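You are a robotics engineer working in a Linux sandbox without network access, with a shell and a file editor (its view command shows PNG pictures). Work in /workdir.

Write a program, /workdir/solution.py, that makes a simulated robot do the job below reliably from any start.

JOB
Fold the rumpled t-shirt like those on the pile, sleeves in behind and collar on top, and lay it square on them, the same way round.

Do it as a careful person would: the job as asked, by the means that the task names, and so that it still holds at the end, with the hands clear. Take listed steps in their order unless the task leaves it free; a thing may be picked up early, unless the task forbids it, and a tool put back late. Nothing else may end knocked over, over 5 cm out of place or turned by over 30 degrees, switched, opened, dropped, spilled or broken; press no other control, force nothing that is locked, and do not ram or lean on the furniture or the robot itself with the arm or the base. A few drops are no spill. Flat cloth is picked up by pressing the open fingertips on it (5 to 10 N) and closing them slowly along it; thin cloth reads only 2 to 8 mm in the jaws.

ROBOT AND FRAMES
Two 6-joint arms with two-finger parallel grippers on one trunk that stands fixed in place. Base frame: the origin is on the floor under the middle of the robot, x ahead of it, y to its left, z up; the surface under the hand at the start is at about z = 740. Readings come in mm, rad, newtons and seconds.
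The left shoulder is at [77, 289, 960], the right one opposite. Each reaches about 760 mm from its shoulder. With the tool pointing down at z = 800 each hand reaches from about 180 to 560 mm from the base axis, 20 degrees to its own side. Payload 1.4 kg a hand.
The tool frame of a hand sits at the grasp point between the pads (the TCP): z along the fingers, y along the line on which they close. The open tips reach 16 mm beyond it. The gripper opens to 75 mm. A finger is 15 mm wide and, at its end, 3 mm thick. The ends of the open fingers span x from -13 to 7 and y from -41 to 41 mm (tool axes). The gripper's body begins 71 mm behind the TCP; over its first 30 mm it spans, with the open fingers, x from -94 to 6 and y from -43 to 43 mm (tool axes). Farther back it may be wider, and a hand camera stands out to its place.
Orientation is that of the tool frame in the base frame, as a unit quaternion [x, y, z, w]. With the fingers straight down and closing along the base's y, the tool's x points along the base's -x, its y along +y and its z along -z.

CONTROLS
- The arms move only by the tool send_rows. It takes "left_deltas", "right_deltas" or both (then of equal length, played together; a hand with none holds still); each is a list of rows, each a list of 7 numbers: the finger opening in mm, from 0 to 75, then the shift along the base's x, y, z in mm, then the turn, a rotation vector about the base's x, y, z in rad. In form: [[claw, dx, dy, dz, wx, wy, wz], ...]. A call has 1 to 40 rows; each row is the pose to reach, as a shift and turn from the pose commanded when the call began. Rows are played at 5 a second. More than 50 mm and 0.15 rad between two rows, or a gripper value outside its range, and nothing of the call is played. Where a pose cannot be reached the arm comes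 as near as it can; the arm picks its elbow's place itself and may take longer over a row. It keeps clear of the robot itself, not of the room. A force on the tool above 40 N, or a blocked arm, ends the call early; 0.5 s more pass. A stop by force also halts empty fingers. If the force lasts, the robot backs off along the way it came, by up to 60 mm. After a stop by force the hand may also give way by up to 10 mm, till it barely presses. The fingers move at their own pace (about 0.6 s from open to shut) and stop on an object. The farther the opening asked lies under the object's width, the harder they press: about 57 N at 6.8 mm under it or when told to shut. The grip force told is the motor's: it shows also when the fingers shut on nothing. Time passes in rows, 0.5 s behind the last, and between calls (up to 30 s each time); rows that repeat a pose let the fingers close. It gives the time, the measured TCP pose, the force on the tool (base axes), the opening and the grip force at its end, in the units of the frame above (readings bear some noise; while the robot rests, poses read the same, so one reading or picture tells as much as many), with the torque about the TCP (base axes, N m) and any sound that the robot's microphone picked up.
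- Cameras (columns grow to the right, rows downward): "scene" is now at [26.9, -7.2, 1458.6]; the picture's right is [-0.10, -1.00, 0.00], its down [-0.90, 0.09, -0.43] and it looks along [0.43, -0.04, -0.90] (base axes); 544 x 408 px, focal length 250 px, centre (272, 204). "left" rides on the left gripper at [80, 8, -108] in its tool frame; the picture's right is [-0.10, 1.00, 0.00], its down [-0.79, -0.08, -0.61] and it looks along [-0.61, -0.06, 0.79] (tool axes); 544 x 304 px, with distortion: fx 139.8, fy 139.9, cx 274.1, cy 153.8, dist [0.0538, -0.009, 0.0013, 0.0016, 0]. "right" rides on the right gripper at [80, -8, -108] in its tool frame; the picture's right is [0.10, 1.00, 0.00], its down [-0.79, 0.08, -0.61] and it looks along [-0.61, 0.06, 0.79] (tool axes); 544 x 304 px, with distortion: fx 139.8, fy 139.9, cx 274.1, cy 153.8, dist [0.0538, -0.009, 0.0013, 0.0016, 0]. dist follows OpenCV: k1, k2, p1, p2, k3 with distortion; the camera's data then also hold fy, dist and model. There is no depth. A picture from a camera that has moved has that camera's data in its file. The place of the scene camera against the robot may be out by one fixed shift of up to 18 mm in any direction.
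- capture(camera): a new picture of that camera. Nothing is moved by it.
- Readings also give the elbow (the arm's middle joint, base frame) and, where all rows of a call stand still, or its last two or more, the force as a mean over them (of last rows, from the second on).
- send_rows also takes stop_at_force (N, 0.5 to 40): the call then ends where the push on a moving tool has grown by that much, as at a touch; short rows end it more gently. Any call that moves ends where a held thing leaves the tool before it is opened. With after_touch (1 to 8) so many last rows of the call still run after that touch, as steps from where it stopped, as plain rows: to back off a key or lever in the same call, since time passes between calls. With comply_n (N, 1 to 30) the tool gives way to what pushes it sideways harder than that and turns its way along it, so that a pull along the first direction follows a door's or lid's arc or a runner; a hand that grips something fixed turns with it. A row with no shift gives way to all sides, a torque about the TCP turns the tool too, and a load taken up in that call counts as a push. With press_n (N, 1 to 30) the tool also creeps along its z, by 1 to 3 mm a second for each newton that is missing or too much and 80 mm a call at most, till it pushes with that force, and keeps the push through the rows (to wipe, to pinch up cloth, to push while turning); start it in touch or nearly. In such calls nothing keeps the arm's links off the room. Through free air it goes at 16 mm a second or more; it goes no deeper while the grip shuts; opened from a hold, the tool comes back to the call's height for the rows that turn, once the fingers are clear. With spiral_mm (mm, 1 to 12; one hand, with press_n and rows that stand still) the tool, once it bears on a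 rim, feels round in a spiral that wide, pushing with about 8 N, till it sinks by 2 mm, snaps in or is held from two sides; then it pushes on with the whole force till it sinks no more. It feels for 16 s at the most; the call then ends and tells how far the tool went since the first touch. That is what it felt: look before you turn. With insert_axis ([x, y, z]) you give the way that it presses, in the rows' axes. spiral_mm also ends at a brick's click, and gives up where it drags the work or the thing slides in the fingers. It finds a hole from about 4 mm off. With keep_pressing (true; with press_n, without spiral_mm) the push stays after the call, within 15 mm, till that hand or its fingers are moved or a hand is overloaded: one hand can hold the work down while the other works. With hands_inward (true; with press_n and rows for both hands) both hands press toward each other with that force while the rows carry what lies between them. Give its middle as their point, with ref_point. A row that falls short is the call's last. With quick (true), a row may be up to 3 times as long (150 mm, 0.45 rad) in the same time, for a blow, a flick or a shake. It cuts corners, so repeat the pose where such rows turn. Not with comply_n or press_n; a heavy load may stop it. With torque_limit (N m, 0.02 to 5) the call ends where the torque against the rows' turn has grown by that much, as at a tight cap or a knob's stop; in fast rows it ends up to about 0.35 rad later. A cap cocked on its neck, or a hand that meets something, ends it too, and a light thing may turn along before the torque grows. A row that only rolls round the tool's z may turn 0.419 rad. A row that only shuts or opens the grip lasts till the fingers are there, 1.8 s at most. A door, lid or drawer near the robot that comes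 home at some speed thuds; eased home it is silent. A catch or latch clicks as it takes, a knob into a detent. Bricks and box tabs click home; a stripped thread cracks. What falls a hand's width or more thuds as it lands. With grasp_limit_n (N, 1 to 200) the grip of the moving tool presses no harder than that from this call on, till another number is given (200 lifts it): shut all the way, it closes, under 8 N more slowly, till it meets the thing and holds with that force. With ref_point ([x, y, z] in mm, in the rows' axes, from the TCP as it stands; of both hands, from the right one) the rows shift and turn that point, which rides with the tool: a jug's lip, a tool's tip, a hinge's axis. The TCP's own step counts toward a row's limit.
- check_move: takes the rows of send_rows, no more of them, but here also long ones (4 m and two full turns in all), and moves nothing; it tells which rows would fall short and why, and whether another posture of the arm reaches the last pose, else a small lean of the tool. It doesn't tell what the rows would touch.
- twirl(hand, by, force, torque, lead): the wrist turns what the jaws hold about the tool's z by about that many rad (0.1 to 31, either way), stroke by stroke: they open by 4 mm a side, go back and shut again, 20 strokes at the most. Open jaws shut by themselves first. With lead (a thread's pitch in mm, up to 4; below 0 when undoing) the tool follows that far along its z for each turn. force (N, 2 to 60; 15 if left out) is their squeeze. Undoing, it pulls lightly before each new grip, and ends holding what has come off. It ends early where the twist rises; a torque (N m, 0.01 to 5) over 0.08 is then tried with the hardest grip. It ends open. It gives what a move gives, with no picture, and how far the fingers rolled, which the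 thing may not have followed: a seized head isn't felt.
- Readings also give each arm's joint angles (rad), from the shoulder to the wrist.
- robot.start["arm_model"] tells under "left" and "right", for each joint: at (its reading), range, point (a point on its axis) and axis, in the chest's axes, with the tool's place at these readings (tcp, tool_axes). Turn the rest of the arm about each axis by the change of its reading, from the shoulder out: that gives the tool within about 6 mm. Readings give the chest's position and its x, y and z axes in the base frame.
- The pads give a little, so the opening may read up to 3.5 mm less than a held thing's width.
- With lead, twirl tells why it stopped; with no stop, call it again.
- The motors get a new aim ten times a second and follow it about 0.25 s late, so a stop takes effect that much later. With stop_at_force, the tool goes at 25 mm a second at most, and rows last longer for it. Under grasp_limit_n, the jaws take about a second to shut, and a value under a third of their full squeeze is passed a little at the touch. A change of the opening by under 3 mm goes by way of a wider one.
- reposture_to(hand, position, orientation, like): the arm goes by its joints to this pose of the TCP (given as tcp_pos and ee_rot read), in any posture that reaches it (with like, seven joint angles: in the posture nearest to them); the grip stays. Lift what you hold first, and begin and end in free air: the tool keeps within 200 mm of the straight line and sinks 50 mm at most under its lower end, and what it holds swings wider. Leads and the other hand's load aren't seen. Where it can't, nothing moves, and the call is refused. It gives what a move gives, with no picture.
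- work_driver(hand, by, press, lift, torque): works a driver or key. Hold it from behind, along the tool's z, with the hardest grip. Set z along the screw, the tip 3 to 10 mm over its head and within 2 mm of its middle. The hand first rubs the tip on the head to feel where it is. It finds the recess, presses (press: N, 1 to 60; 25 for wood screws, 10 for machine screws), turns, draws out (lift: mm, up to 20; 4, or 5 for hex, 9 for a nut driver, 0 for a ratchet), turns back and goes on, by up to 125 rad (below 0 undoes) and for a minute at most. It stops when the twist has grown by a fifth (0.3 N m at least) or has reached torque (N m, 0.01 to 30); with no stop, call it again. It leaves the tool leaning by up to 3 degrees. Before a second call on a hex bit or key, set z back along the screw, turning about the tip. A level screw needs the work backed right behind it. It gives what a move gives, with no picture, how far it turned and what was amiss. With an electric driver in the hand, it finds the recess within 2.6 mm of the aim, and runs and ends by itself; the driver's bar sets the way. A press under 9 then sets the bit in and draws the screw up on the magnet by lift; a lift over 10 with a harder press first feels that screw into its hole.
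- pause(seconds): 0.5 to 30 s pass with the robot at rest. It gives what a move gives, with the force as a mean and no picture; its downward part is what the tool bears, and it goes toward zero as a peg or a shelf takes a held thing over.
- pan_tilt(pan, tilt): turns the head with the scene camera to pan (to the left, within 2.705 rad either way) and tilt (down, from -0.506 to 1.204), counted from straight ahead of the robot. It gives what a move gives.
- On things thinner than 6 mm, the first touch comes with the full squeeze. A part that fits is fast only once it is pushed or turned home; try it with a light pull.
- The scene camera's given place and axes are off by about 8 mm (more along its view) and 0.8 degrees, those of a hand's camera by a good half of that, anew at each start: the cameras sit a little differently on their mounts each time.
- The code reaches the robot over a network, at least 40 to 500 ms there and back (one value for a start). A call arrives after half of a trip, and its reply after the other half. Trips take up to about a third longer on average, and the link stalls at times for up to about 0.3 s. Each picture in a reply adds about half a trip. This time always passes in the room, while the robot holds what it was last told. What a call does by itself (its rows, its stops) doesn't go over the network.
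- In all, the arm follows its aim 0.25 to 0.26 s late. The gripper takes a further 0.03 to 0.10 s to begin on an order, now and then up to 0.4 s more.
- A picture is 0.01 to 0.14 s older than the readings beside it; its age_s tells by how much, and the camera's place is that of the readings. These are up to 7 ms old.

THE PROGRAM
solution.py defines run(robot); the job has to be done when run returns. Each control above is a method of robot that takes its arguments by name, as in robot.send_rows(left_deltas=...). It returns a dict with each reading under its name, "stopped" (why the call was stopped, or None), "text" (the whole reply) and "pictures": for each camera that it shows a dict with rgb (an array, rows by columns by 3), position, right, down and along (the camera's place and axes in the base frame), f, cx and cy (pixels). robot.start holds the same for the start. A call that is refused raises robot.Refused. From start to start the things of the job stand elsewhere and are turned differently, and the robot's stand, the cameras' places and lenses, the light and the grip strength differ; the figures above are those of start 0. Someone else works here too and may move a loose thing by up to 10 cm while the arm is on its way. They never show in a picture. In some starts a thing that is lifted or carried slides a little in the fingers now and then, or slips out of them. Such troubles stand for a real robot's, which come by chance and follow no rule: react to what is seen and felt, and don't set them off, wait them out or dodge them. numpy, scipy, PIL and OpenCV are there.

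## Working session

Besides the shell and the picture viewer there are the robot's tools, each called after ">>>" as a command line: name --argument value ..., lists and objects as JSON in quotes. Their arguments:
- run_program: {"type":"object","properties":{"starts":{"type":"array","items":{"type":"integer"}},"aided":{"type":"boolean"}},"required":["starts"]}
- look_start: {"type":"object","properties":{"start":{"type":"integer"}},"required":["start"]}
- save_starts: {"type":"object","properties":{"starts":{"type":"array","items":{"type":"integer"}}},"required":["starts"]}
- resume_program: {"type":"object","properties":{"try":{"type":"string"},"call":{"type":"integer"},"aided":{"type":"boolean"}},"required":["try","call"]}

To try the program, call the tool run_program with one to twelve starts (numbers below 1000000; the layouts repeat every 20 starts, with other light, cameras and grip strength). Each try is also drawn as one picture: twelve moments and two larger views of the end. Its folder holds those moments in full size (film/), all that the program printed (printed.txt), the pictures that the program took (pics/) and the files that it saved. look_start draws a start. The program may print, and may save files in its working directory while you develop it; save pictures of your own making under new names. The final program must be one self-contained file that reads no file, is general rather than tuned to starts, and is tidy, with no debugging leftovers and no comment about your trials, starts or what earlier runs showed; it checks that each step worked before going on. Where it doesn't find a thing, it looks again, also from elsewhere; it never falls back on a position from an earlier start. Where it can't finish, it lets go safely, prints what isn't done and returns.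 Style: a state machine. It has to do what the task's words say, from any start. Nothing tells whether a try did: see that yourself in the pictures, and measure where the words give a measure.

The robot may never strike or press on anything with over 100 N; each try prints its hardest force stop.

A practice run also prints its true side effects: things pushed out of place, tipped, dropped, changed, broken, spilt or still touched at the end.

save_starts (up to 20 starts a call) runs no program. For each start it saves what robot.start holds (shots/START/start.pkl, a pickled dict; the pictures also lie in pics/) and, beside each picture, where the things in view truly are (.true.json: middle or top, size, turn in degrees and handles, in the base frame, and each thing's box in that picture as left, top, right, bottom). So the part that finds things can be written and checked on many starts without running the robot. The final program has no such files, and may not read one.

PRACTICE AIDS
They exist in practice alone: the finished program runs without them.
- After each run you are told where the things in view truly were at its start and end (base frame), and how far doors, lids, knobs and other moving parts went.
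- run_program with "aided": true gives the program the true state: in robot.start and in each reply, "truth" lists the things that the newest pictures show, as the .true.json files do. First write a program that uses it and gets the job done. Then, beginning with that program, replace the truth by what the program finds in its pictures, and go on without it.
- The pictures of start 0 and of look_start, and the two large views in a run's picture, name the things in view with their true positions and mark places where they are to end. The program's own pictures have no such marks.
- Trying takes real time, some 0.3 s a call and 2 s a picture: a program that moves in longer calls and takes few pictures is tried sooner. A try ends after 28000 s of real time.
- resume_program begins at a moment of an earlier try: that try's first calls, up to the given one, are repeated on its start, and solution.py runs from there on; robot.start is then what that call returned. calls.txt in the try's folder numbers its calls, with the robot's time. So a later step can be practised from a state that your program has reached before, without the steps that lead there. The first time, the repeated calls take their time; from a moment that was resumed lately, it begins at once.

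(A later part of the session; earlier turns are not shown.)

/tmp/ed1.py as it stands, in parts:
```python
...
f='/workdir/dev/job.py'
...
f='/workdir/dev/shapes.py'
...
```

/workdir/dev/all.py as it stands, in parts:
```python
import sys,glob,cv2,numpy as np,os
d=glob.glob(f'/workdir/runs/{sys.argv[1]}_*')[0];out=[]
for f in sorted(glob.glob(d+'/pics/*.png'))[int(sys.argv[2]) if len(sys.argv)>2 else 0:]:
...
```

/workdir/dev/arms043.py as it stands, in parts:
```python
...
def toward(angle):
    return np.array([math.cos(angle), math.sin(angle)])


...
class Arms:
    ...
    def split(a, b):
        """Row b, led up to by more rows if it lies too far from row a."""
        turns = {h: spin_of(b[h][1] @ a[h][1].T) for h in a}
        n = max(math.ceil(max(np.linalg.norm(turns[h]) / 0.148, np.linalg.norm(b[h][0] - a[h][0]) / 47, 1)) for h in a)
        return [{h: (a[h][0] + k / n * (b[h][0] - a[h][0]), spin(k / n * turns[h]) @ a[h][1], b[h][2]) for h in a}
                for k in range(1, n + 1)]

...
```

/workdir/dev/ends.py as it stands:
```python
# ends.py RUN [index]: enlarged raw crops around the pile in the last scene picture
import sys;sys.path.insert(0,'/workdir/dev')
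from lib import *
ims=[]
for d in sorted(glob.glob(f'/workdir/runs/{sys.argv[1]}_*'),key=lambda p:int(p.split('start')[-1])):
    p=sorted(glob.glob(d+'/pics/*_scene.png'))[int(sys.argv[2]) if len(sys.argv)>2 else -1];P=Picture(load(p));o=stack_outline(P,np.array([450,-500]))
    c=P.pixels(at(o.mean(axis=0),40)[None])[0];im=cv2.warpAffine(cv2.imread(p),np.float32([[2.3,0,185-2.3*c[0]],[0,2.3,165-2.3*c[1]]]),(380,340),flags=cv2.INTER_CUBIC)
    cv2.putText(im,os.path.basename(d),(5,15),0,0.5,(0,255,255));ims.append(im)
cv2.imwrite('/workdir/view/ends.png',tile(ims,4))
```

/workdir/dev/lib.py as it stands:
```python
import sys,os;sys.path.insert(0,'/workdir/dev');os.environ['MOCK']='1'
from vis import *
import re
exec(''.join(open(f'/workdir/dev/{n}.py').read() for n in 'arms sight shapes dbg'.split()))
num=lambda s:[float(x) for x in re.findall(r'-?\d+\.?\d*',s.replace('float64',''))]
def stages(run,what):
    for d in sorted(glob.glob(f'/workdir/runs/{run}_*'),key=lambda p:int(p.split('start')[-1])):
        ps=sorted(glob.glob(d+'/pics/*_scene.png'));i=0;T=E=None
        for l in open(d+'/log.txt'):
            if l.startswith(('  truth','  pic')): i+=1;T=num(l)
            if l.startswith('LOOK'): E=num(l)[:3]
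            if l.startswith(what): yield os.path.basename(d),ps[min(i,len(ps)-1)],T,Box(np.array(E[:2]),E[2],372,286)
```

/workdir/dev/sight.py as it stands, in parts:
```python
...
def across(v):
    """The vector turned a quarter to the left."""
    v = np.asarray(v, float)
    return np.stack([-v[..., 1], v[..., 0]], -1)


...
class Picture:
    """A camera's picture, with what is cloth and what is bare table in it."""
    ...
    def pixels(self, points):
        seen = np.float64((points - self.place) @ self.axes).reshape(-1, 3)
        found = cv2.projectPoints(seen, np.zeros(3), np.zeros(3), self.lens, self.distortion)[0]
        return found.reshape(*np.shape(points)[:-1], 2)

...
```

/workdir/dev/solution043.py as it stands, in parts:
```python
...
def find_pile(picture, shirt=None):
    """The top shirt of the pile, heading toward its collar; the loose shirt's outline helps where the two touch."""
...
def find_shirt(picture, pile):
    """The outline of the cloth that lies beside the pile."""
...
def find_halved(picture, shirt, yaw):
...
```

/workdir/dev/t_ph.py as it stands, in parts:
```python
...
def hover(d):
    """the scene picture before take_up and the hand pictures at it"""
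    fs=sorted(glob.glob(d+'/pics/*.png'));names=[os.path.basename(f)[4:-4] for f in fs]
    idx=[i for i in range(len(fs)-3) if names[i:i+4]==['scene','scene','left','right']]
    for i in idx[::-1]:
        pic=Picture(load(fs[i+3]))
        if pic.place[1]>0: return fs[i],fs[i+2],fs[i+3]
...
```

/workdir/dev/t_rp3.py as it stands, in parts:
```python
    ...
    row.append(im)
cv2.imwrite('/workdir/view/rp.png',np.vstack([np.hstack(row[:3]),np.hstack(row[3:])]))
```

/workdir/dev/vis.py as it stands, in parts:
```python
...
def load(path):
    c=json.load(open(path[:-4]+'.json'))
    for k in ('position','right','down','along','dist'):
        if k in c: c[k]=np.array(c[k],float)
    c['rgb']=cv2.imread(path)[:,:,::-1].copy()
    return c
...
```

```bash
cd /workdir; cp dev/job.py dev/job047.py; cp dev/sight.py dev/sight047.py; for d in runs/047_*; do echo "== $d"; awk '/^halved/{h=$0} /slant/{f=1; print h} f' $d/log.txt | grep -E "^halved|slant|^up |^closed r|^press r|FINAL|FAIL|NOTE|Not done" | cut -c1-200; grep -c PACKET $d/log.txt; done; echo; grep -B6 -A8 "NOTE" runs/047_start170/log.txt | cut -c1-220; grep -l "NOTE\|FAIL" runs/047_*/log.txt; python3 dev/ends.py 047; cd dev; python3 meas.py 047 | grep -v "^halved"
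```

```text
== runs/047_start106
halved [473.9 342.2] -1.29 stray 0.7 print 140 collar [365.7  21.7] 0 0
  slant r -4.4
press r [409  49 755] err [ 0 -4 -3] F [-1 -1  1] open 74.9 0.1
closed r [408  52 743] err [0 0 0] F [ 3  0 13] open 8.2 9.7
up l [333 282 810] err [ 8  3 -4] F [ 0  0 -3] open 4.3 44.0
up r [409  49 810] err [  5  -2 -11] F [4 3 0] open 7.8 6.9
FINAL Packet(far=array([7.8, 0.1]), beyond=array([-18.1,   9.6,  -0.4,   4.2]), collar=-6, shift=array([ 2.3, -3.6]), shoulder=np.float64(164.93036176466939), shear=np.float64(-3.024549784475198))
2
== runs/047_start110
halved [472.8 331.4] -1.25 stray 0.5 print 145 collar [365.9  -3.9] 0 0
  slant r -6.2
press r [399  48 755] err [-1 -8 -3] F [ 0 -1  3] open 75.0 0.1
closed r [397  47 749] err [0 0 0] F [ 0 -3 12] open 6.6 32.7
up l [333 269 810] err [ 2  8 -5] F [ 0  0 -2] open 4.2 58.6
up r [399  48 810] err [  4  -3 -12] F [ 0  0 -2] open 6.6 32.8
FINAL Packet(far=array([-0.8,  6. ]), beyond=array([-15.9,   6.5,  -5.6,  -1.8]), collar=6, shift=array([ 9.8, -3.4]), shoulder=np.float64(148.71688364323464), shear=np.float64(-7.999327892037144))
2
== runs/047_start119
halved [455.8 329.4] -1.26 stray 1.3 print 156 collar [377.7   1.2] 0 0
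  slant r -4.5
press r [377  41 755] err [-1 -5 -4] F [0 0 2] open 74.9 0.1
closed r [377  42 747] err [0 0 0] F [ 0 -2 14] open 8.6 12.0
up l [318 266 810] err [ 0  4 -3] F [ 0  0 -2] open 3.2 56.1
up r [377  41 810] err [  3  -2 -10] F [ 0  0 -1] open 7.9 9.4
FINAL Packet(far=array([ 8.7, -0.3]), beyond=array([-15. ,   9.2,  -5.9,   2.7]), collar=34, shift=array([ 6.8, 15. ]), shoulder=np.float64(171.03575362052896), shear=np.float64(3.172546475236061))
Not done: it does not lie neatly.
2
== runs/047_start130
halved [440.5 319.8] -1.22 stray 0.5 print 146 collar [363.   -8.5] 0 0
  slant r -6.4
press r [401  34 755] err [-2 -8 -3] F [-1  0  2] open 74.9 0.2
closed r [401  35 748] err [0 0 0] F [-1 -1 13] open 6.2 38.7
up l [329 258 810] err [ 0  5 -4] F [ 0  0 -2] open 3.4 43.9
up r [401  34 810] err [  2  -5 -13] F [ 1  0 -3] open 6.2 37.8
FINAL Packet(far=array([-1. ,  1.3]), beyond=array([-22.8,   5.3,  -8.9,  -3.9]), collar=8, shift=array([5.7, 4.5]), shoulder=np.float64(143.58610270366506), shear=np.float64(-7.736791434732794))
2
== runs/047_start133
halved [449.2 354.4] -1.33 stray 0.8 print 160 collar [385.    3.1] 0 0
  slant r -0.7
press r [365  48 755] err [ 0 -4 -4] F [0 0 1] open 74.9 0.2
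closed r [363  50 743] err [0 0 0] F [-1 -1 12] open 8.1 7.6
up l [320 286 810] err [ 7  5 -6] F [ 0  1 -3] open 3.9 51.1
up r [365  48 810] err [  5   0 -13] F [ 1  1 -3] open 5.2 58.2
FINAL Packet(far=array([ 5.2, -0.3]), beyond=array([-5.3,  6.3, -2.7,  7.2]), collar=4, shift=array([12.7, -0.5]), shoulder=np.float64(167.8032651930581), shear=np.float64(13.36335141586693))
2
== runs/047_start139
halved [437.9 336.4] -1.3 stray 0.4 print 150 collar [360.5  -9.8] 0 0
  slant r -4.9
press r [380  47 755] err [ 0 -5 -4] F [ 0 -1  3] open 75.0 0.0
closed r [382  50 747] err [0 0 0] F [-3 -4 11] open 6.5 38.3
up l [329 284 810] err [ 3  6 -5] F [ 0  0 -2] open 3.4 56.2
up r [380  47 810] err [  1   0 -12] F [ 0  0 -2] open 6.5 38.0
FINAL Packet(far=array([ 4. , -1.6]), beyond=array([-31.5,   4.9,  -2.6,  -0.2]), collar=6, shift=array([14.5, 17.1]), shoulder=np.float64(147.0132812414661), shear=np.float64(-0.08342206545745512))
2
== runs/047_start141
halved [463.6 341.4] -1.24 stray 0.5 print 147 collar [361.    7.4] 0 0
  slant r -4.2
press r [398  46 755] err [ 0 -6 -3] F [-1 -1  2] open 75.0 0.0
closed r [403  48 745] err [0 0 0] F [ 2 -1 13] open 8.8 6.5
up l [332 257 810] err [ 1  4 -4] F [ 1  1 -2] open 6.9 9.5
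up r [398  46 810] err [ -1  -4 -12] F [ 1  0 -1] open 6.0 50.1
FINAL Packet(far=array([2.5, 2.6]), beyond=array([-20.5,   5.1,  -6.2,   0.7]), collar=0, shift=array([12.2, 13.6]), shoulder=np.float64(163.8822141056693), shear=np.float64(6.067779483517569))
2
== runs/047_start156
halved [456.8 315.9] -1.28 stray 1.0 print 148 collar [358.6   8.9] 0 0
  slant r -6.2
press r [396  29 755] err [ 0 -3 -4] F [0 0 2] open 74.6 0.0
closed r [398  33 744] err [0 0 0] F [ 0 -2 13] open 7.3 11.7
up l [340 265 810] err [-3  0 -5] F [ 0  1 -3] open 5.0 46.2
up r [396  29 810] err [  3  -3 -10] F [ 2  1 -1] open 7.3 10.1
FINAL Packet(far=array([1.7, 0.6]), beyond=array([-14.3,   3.8, -10.5,  -2.5]), collar=8, shift=array([11.3,  2.5]), shoulder=np.float64(171.69028306276238), shear=np.float64(3.568108984359611))
2
== runs/047_start159
halved [456.9 333.2] -1.26 stray 0.9 print 158 collar [380.   -0.1] 0 0
  slant r -5.9
press r [397  66 755] err [-1 -4 -3] F [ 0 -1  2] open 74.7 0.5
closed r [397  67 747] err [0 0 0] F [-3 -3 12] open 5.9 41.9
up l [344 282 810] err [ 6  5 -4] F [ 0  0 -2] open 4.1 53.6
up r [397  66 810] err [  2  -1 -11] F [ 1  0 -2] open 5.9 41.8
FINAL Packet(far=array([8. , 0.9]), beyond=array([-6.7,  9.5, -0.2,  6.1]), collar=10, shift=array([16.8,  7.5]), shoulder=np.float64(173.7295585115348), shear=np.float64(0.6505660766122787))
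2
== runs/047_start161
halved [443.6 352.3] -1.31 stray 0.8 print 158 collar [385.4   1. ] 0 0
  slant r -3.9
press r [397  61 755] err [-2 -2  0] F [ 0 -1  1] open 74.9 0.1
closed r [395  66 746] err [0 0 0] F [-1 -2 13] open 8.6 9.7
up l [346 285 810] err [ 0  3 -7] F [ 1  0 -2] open 6.8 10.3
up r [397  61 810] err [  4  -1 -12] F [ 0  1 -2] open 8.3 5.6
FINAL Packet(far=array([-5.7,  7.1]), beyond=array([-11.1,   7.5,  -4.7,   4.3]), collar=12, shift=array([13.1, -9.6]), shoulder=np.float64(150.89682276121238), shear=np.float64(-13.89012228146558))
1
== runs/047_start169
halved [456.5 352.9] -1.25 stray 1.1 print 157 collar [378.1 -17.3] 0 0
  slant r -0.2
press r [388  49 755] err [ 1 -6 -4] F [0 0 1] open 74.5 0.1
closed r [386  48 742] err [0 0 0] F [-1 -2 13] open 8.9 8.4
up l [327 279 810] err [-4  0 -4] F [ 1  0 -3] open 3.2 41.4
up r [388  49 810] err [  4  -3 -13] F [ 2  1 -1] open 8.4 6.0
FINAL Packet(far=array([-4.8,  7.5]), beyond=array([-11.8,   9.2,  -1.2,   5. ]), collar=-8, shift=array([10.6, 14.8]), shoulder=np.float64(165.35222214941794), shear=np.float64(11.684785764190224))
3
== runs/047_start170
halved [477.5 337.1] -1.29 stray 1.6 print 161 collar [387.    2.5] 0 0
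  slant r -7.2
press r [411  74 755] err [-3 -7 -2] F [-2 -3  6] open 74.9 0.1
  NOTE ['stopped in row 14 (left hand): the force on the tool passed its limit at 40 N (the readings are from after the stop); the commanded pose is now the measured one']
  NOTE stopped in row 14 (left hand): the force on the tool passed its limit at 40 N (the readings are from after the stop); the commanded pose is now the measured one
closed r [405  71 753] err [0 0 0] F [3 1 3] open 6.6 27.9
up l [347 289 810] err [ 2 -1 -2] F [ 0 -1 -1] open 0.0 44.5
up r [411  74 810] err [ 0  0 -6] F [ 0  0 -2] open 6.2 27.5
  NOTE ['stopped in row 14 (left hand): the held thing left the tool; the commanded pose is now the measured one']
  NOTE stopped in row 14 (left hand): the held thing left the tool; the commanded pose is now the measured one
up l [347 289 810] err [ 1 -1 -1] F [ 0  0 -2] open 3.5 57.6
  NOTE ['right hand out of reach, approached as far as the arm can: row 1 (row 1: the arm is stretched; short by 11.0 mm and 0.0 rad)']
FINAL Packet(far=array([-0.8,  0.1]), beyond=array([-11.2,   3.4,  -1.6,  10.7]), collar=8, shift=array([20.4, -7.4]), shoulder=np.float64(155.95100490361932), shear=np.float64(-9.113309344818362))
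2

  reg l [ 5.6 -9.2] [ 16. -12.] 1.0
  PILE [([504, -298, 769], -57.0), ([491, -302, 749], -59.0)]
  reg r [ -0.3 -21.6] [  8.5 -22.9] 1.0
  slant r -7.2
press l [347 289 755] err [-3  4 -6] F [0 0 2] open 66.3 0.0
press r [411  74 755] err [-3 -7 -2] F [-2 -3  6] open 74.9 0.1
  NOTE ['stopped in row 14 (left hand): the force on the tool passed its limit at 40 N (the readings are from after the stop); the commanded pose is now the measured one']
  NOTE stopped in row 14 (left hand): the force on the tool passed its limit at 40 N (the readings are from after the stop); the commanded pose is now the measured one
stop l [337 289 742] err [0 0 0] F [-2  0  4] open 29.6 0.5
stop r [404  71 752] err [0 0 0] F [ 0 -1  5] open 35.9 1.0
  CAMLOW left 770 [337.2 289.7 742. ]
closed l [337 289 742] err [0 0 0] F [1 0 4] open 0.0 45.0
closed r [405  71 753] err [0 0 0] F [3 1 3] open 6.6 27.9
up l [347 289 810] err [ 2 -1 -2] F [ 0 -1 -1] open 0.0 44.5
up r [411  74 810] err [ 0  0 -6] F [ 0  0 -2] open 6.2 27.5
press l [347 289 755] err [-4 -1  0] F [0 0 2] open 74.9 0.1
  NOTE ['stopped in row 14 (left hand): the held thing left the tool; the commanded pose is now the measured one']
  NOTE stopped in row 14 (left hand): the held thing left the tool; the commanded pose is now the measured one
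stop l [351 286 742] err [0 0 0] F [-1  0  4] open 37.1 0.2
stop r [411  74 762] err [-2 -1  0] F [-1  0  2] open 6.6 28.0
  CAMLOW left 769 [351.4 286.5 742.6]
closed l [355 287 743] err [0 0 0] F [1 0 1] open 3.5 58.1
up l [347 289 810] err [ 1 -1 -1] F [ 0  0 -2] open 3.5 57.6
  JUMP left [ 405.8  304.2 1190. ] [  7.2 -20.8  22.7  -1.9   6.7   2.7]
  JUMP left [ 444.6  314.1 1255. ] [ -3.9  14.5 -24.8  10.3  -3.6  -1.5]
  JUMP left [ 444.6  314.1 1190. ] [  0.   -7.1  21.2 -14.2   0.    0. ]
  unreachable right [ 556.9  111.7 1230. ] -0.08 [35.4 46.7  9.6 49.9 87.8 96.4]
  JUMP right [ 469.7   89.3 1230. ] [  4.7 -31.   54.3 -18.4   4.4   1.7]
  unreachable right [ 556.9  111.7 1230. ] -0.08 [35.4 46.7  9.6 49.9 87.8 96.4]
  JUMP right [ 469.7   89.3 1190. ] [  4.7 -34.4  68.2 -28.9   4.4   1.7]
  JUMP right [ 508.4   99.3 1255. ] [ -2.3  20.6 -46.6  26.   -2.2  -0.8]
  JUMP right [ 508.4   99.3 1190. ] [  0.  -11.6  34.8 -23.2   0.    0. ]
  NOTE ['right hand out of reach, approached as far as the arm can: row 1 (row 1: the arm is stretched; short by 11.0 mm and 0.0 rad)']
  truth [[563, 145, 861], [576, 113, 1101], [545, 126, 1012], [562, 268, 767]] neck [583, 42, 1059] top 1243.0 corners [[601, 11, 1130], [551, 392, 958], [450, 325, 1141], [575, 14, 1164]] centre [535.0, 222.0, 1056.0]
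REFIND None
hang l [ 309 -214 1289] err [  0   3 -10] F [ 0  4 -6] open 2.7 57.8
hang r [ 457 -407 1286] err [-4  5 -8] F [-2  5 -4] open 6.2 26.4
laid l [ 309 -232  805] err [-4  3 -1] F [0 1 1] open 2.7 58.1
laid r [ 457 -424  802] err [-5  5 -8] F [0 0 4] open 6.2 26.2
  truth [[601, -328, 782], [543, -386, 792], [582, -312, 787], [468, -284, 780]] neck [597, -415, 781] top 829.0 corners [[694, -319, 793], [489, -61, 782], [296, -226, 797], [470, -476, 792]] centre [487.0, -268.0, 793.
  PILE [([504, -298, 769], -57.0), ([491, -302, 749], -59.0)]
runs/047_start161/log.txt
runs/047_start170/log.txt
```

View /workdir/view/meas.png

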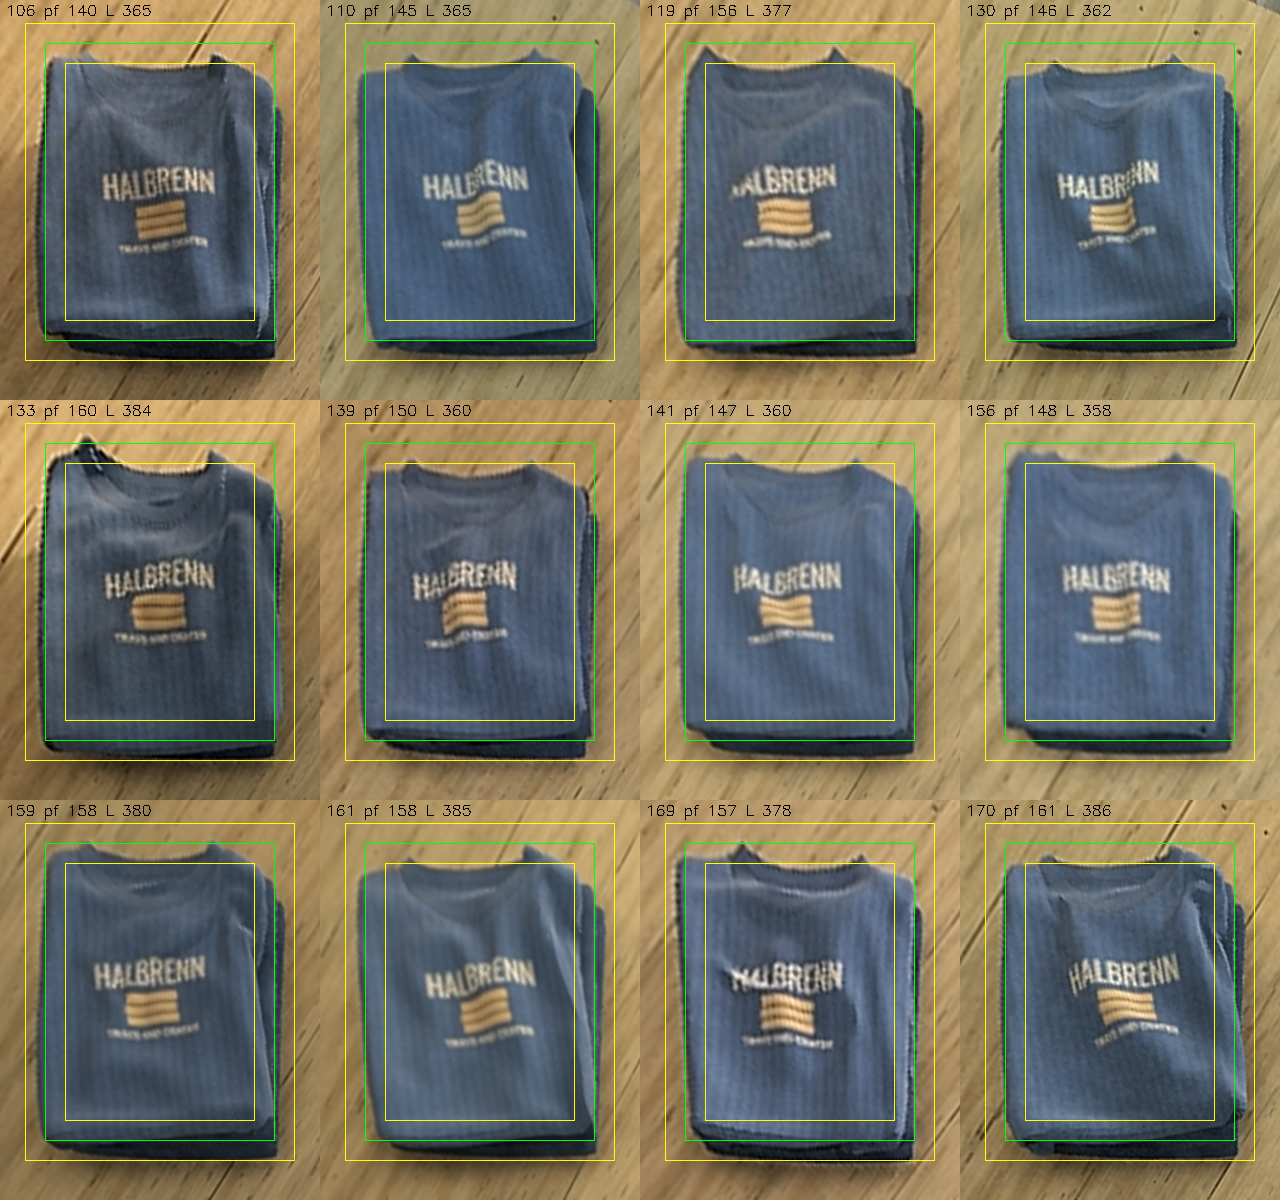

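```bash
cd /workdir; grep -v "PILE\|park\|JUMP\|GAP\|CAMLOW" runs/047_start119/log.txt | sed -n '/^halved/,/FINAL/p' | sed 's/np.float64//g' | cut -c1-250; echo; for r in 042 047; do for d in runs/${r}_*; do echo -n "${d: -3} "; grep "^halved" $d/log.txt | tail -1 | sed 's/.*print/print/' | tr '\n' ' '; grep "slant" $d/log.txt | tr '\n' ' '; grep "PACKET\|FINAL" $d/log.txt | sed -E 's/.*collar=(-?[0-9]+), shift=array\(\[([^]]*)\].*/c \1 s(\2)/' | tr '\n' ' '; echo; done; done; grep -A3 -B3 "NOTE\|FAIL" runs/047_start161/log.txt | cut -c1-200
```

```text
halved [455.5 329.5] -1.26 stray 1.3 print 156 collar [377.2   1.8] 0 0
STROKE -1 -62 0.14 241 -> [ 490.3 -338.3] -1.0
push0 r [ 358 -729  754] err [-1 -1 -3] F [-3  3  1] open 3.2 0.0
push1 r [ 338 -345  754] err [-2 -8 -7] F [-3  0  1] open 3.2 0.1
  truth [[703, 119, 746], [311, -6, 742], [318, 25, 748], [706, 199, 747]] neck [554, -11, 742] top 785.0 corners [[726, 127, 744], [645, 387, 751], [228, 239, 762], [307, -18, 742]] centre [491.0, 175.0, 749.0]
LOOK [ 509.9 -332.7] -1.05 t 102.6
halved [455.8 329.4] -1.26 stray 1.3 print 156 collar [377.7   1.2] 0 0
  truth [[703, 119, 746], [311, -6, 742], [318, 25, 748], [706, 199, 747]] neck [554, -11, 742] top 785.0 corners [[726, 127, 744], [645, 387, 751], [228, 239, 762], [307, -18, 742]] centre [491.0, 175.0, 749.0]
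  moved 0.0
  reg l [ 8.3 -6. ] [16.9 -4.2] 1.0
  reg r [  8.2 -11.1] [ 22.2 -15. ] 1.0
  slant r -4.5
press l [318 266 755] err [-2  8 -6] F [0 0 2] open 65.5 0.0
press r [377  41 755] err [-1 -5 -4] F [0 0 2] open 74.9 0.1
closed l [323 267 743] err [0 0 0] F [0 0 1] open 3.2 56.0
closed r [377  42 747] err [0 0 0] F [ 0 -2 14] open 8.6 12.0
up l [318 266 810] err [ 0  4 -3] F [ 0  0 -2] open 3.2 56.1
up r [377  41 810] err [  3  -2 -10] F [ 0  0 -1] open 7.9 9.4
  truth [[456, 90, 840], [489, 61, 1130], [456, 92, 1035], [518, 210, 752]] neck [493, 4, 1063] top 1238.0 corners [[511, -22, 1137], [470, 360, 923], [368, 295, 1156], [511, -22, 1137]] centre [463.0, 186.0, 1049.0]
REFIND (array([0.4, 0.2]), (0.0))
hang l [ 314 -235 1289] err [  0   8 -10] F [ 2 -3  3] open 2.9 55.3
hang r [ 453 -437 1286] err [ 0 -1 -9] F [-2  4 -5] open 7.6 7.2
laid l [ 314 -252  805] err [-2 10  0] F [1 0 2] open 2.9 55.9
laid r [ 453 -454  802] err [ 0  0 -5] F [0 1 4] open 7.6 7.1
  truth [[560, -385, 785], [514, -412, 788], [558, -336, 794], [455, -318, 780]] neck [613, -430, 782] top 820.0 corners [[688, -376, 794], [493, -79, 797], [308, -224, 801], [464, -489, 780]] centre [492.0, -284.0, 793.0]
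PACKET Packet(far=array([4.8, 8.5]), beyond=array([-26.1,   9.4,  -1.1,   1.3]), collar=40, shift=array([-1.7, 19.8]), shoulder=(159.9261584632324), shear=(7.911676013323984)) with -163 16 [12. 11.] 0.0 15
hang l [ 317 -231 1289] err [  0   7 -13] F [ 1  0 -2] open 2.9 56.7
hang r [ 441 -442 1286] err [  0  -4 -13] F [ 0  1 -1] open 5.0 55.5
laid l [ 322 -261  805] err [-2 10 -1] F [0 0 3] open 2.9 55.8
laid r [ 446 -472  802] err [ 1  1 -4] F [0 1 5] open 5.0 56.1
  truth [[554, -391, 781], [528, -424, 781], [572, -344, 794], [446, -329, 780]] neck [613, -446, 782] top 819.0 corners [[681, -412, 807], [523, -89, 803], [317, -233, 799], [463, -507, 784]] centre [496.0, -295.0, 792.0]
PACKET Packet(far=array([8.8, 0.1]), beyond=array([-15. ,   9.5,  -7.9,   2.2]), collar=30, shift=array([ 6.9, 14.1]), shoulder=(171.03575362052896), shear=(3.4480332119933337)) with -149 16 [ 9.3 14.6] -0.07 29
  truth [[553, -392, 781], [529, -425, 781], [572, -344, 794], [446, -329, 780]] neck [614, -447, 781] top 819.0 corners [[687, -391, 791], [512, -86, 811], [302, -243, 793], [466, -510, 785]] centre [496.0, -295.0, 792.0]
FINAL Packet(far=array([ 8.7, -0.3]), beyond=array([-15. ,   9.2,  -5.9,   2.7]), collar=34, shift=array([ 6.8, 15. ]), shoulder=(171.03575362052896), shear=(3.172546475236061))

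148 print 155 collar [364.2   0.1] 0 0 c -12 s(26. , -9.2) c 4 s( 9.8, -3.9) c 2 s( 7.8, -2. ) 
149 print 150 collar [368.4  -5.4] 0 0 c -14 s(24.2, 10.5) c -6 s( 9.2, 10.4) c 4 s(5.4, 8.3) 
150 print 154 collar [372.8  -5.2] 0 0 c -34 s( 12.6, -21.5) c -12 s(  7.6, -15.3) c -12 s( 14.6, -16.2) c -14 s( 11.9, -19.1) 
151 print 148 collar [367.1   3.6] 0 0 c 16 s(12.1,  8.3) c 0 s(4. , 1.1) c 2 s(4.2, 2.1) 
152 print 153 collar [360.3 -14.6] 0 0 c 20 s(24.8, 17.1) c 12 s( 9.6, 13. ) c 8 s( 7.7, 14.4) 
153 print 159 collar [369.6 -11.8] 0 0 c -10 s(-0.6, -9.5) c 2 s(15.4, -5. ) c 4 s(15.1, -4.4) 
154 print 156 collar [374.8  -2.4] 0 0 c -8 s(12.5, -3.9) c -8 s(11.3, -3.9) 
155 print 161 collar [385.2  -2. ] 0 0 c 16 s( 8.9, -7.5) c 2 s( 14.4, -11.9) c 2 s( 12.2, -11.1) 
156 print 125 collar [320.8   1.3] 0 0 c -28 s(2.9, 2.6) c -8 s(-3.4,  6.6) c -4 s(-4.9,  8.1) 
157 print 140 collar [360.1 -17.3] 0 0 c -22 s(24.3, -4.8) c -2 s(8.9, 1.6) c 0 s(6.6, 6.2) 
158 print 143 collar [355.4  27.1] 0 0 c -14 s(  9. , -12.9) c 2 s(  4.9, -10.1) c -4 s( 2.1, -9.4) 
159 print 153 collar [380.    9.5] 0 0 c 4 s( -1.2, -11.4) c 10 s( 20.7, -14.5) c 10 s( 11. , -15.8) c 0 s(  8.4, -15.8) 
106 print 140 collar [365.7  21.7] 0 0   slant r -4.4 c 8 s(23.8,  1.3) c 2 s( 3.3, -4.9) c -6 s( 2.3, -3.6) 
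110 print 145 collar [365.9  -3.9] 0 0   slant r -6.2 c -8 s(-10.1,  -5.6) c 10 s(10.2, -5.3) c 6 s( 9.8, -3.4) 
119 print 156 collar [377.7   1.2] 0 0   slant r -4.5 c 40 s(-1.7, 19.8) c 30 s( 6.9, 14.1) c 34 s( 6.8, 15. ) 
130 print 146 collar [363.   -8.5] 0 0   slant r -6.4 c 6 s(-13.8,   4. ) c 4 s(6.7, 3.3) c 8 s(5.7, 4.5) 
133 print 160 collar [385.    3.1] 0 0   slant r -0.7 c 8 s(32.7, -2.3) c 4 s(13.2, -2.7) c 4 s(12.7, -0.5) 
139 print 150 collar [360.5  -9.8] 0 0   slant r -4.9 c 12 s( 1.6, 19.1) c 6 s(15., 16.) c 6 s(14.5, 17.1) 
141 print 147 collar [361.    7.4] 0 0   slant r -4.2 c 12 s(-1.1, 11.4) c 4 s(14.7, 13.8) c 0 s(12.2, 13.6) 
156 print 148 collar [358.6   8.9] 0 0   slant r -6.2 c 18 s(0.8, 5.3) c 2 s(12.1,  1.3) c 8 s(11.3,  2.5) 
159 print 158 collar [380.   -0.1] 0 0   slant r -5.9 c 20 s(13.5, 11.8) c -4 s(18.1,  7.2) c 10 s(16.8,  7.5) 
161 print 158 collar [385.4   1. ] 0 0   slant r -3.9 c 10 s( 13.3, -10.5) c 12 s(13.1, -9.6) 
169 print 157 collar [378.1 -17.3] 0 0   slant r -0.2 c 34 s(34.1, 12.7) c -24 s(13.3,  6.9) c -4 s(15.6, 14.2) c -8 s(10.6, 14.8) 
170 print 161 collar [387.    2.5] 0 0   slant r -7.2 c 4 s(  9.9, -12.4) c 6 s(22.5, -9.9) c 8 s(20.4, -7.4) 
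  reg r [-25.1  -1.2] [-22.7  -3.2] 1.0
press l [518 200 755] err [-1  7  2] F [0 0 2] open 59.5 0.1
press r [ 518 -189  755] err [-9 -9 -3] F [0 0 2] open 59.8 0.0
  NOTE ['stopped in row 17 (right hand): the held thing left the tool; the commanded pose is now the measured one']
  NOTE stopped in row 17 (right hand): the held thing left the tool; the commanded pose is now the measured one
stop l [516 197 741] err [0 0 0] F [-7  0  2] open 8.1 2.5
stop r [ 507 -193  740] err [0 0 0] F [4 1 4] open 7.8 0.2
closed l [516 197 741] err [0 0 0] F [ 2 -1  2] open 3.4 41.1
```

```bash
cd /workdir/dev; cat e043.py | head -40; cat > t_hv2.py <<'EOF'
from t_ph import *
out=[]
for d in sorted(glob.glob(f'/workdir/runs/{sys.argv[1]}_*'),key=lambda p:int(p.split('start')[-1])):
    H=hover(d);view=Picture(load(H[0]));shirt=find_shirt(view,find_pile(view));hv=find_halved(view,shirt,-1.32);f=hv.fold
    U,V=np.meshgrid(np.arange(420,-40,-1.5),np.arange(300,-300,-1.5),indexing='ij');P=np.dstack([f.centre+U[...,None]*toward(f.yaw)+V[...,None]*across(toward(f.yaw)),U*0+748])
    im=cv2.remap(view.rgb[...,::-1].copy(),np.float32(view.pixels(P)),None,cv2.INTER_CUBIC)
    px=lambda a,l:(int((300-l)/1.5),int((420-a)/1.5))
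    aside=np.clip(0.7*(hv.collar_tip[1]+74),-14,16)
    for p in (hv.collar_tip,(277,aside-6-139),(24,6+.3*aside-139),(hv.print_ahead,0)): cv2.circle(im,px(*p),3,(0,0,255))
    cv2.putText(im,d[-3:],(5,20),0,0.6,(0,0,255),2);out.append(im)
cv2.imwrite('/workdir/view/rp.png',np.vstack([np.hstack(out[i:i+4]) for i in range(0,len(out),4)]))
EOF
python3 t_hv2.py 047 >/dev/null
```

```text
import numpy as np
# start: middle, hem far, hem near, near sleeve, far sleeve, neck, pile centre, turn
E={160:[487,-529,629,-477,602,-531,563,-461,508,-582,666,-526,504,-538,-89],
161:[416,-546,496,-497,500,-541,511,-519,471,-568,612,-551,451,-557,-89],
162:[424,-551,536,-542,548,-592,474,-482,519,-605,608,-529,442,-557,-83],
163:[394,-502,524,-490,502,-568,468,-483,465,-536,576,-490,407,-501,-89],
164:[488,-536,609,-519,581,-549,581,-513,536,-578,666,-542,514,-542,-94],
165:[429,-532,529,-467,557,-528,499,-484,473,-569,602,-462,457,-528,-71],
166:[396,-525,553,-401,480,-480,474,-457,419,-548,573,-518,428,-527,-85],
167:[464,-485,587,-450,603,-490,516,-403,505,-526,647,-503,487,-494,-90],
168:[446,-540,558,-509,591,-589,515,-481,514,-572,629,-532,464,-541,-85],
169:[448,-495,545,-545,569,-604,479,-615,543,-520,623,-502,467,-494,-94],
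170:[377,-424,403,-471,466,-405,432,-360,451,-472,572,-457,421,-437,-96],
171:[450,-549,567,-490,575,-566,466,-487,523,-560,644,-531,468,-551,-81]}
if __name__=='__main__':
  for k,v in E.items():
    a=np.radians(v[-1]+90);R=np.array([[np.cos(a),np.sin(a)],[-np.sin(a),np.cos(a)]]);P=np.int_(np.round((np.reshape(v[:12],(6,2))-v[12:14])@R.T))
    print(k,*[f'{n} {p}' for n,p in zip(('mid','hemF','hemN','slvN','slvF','neck'),P)])
```

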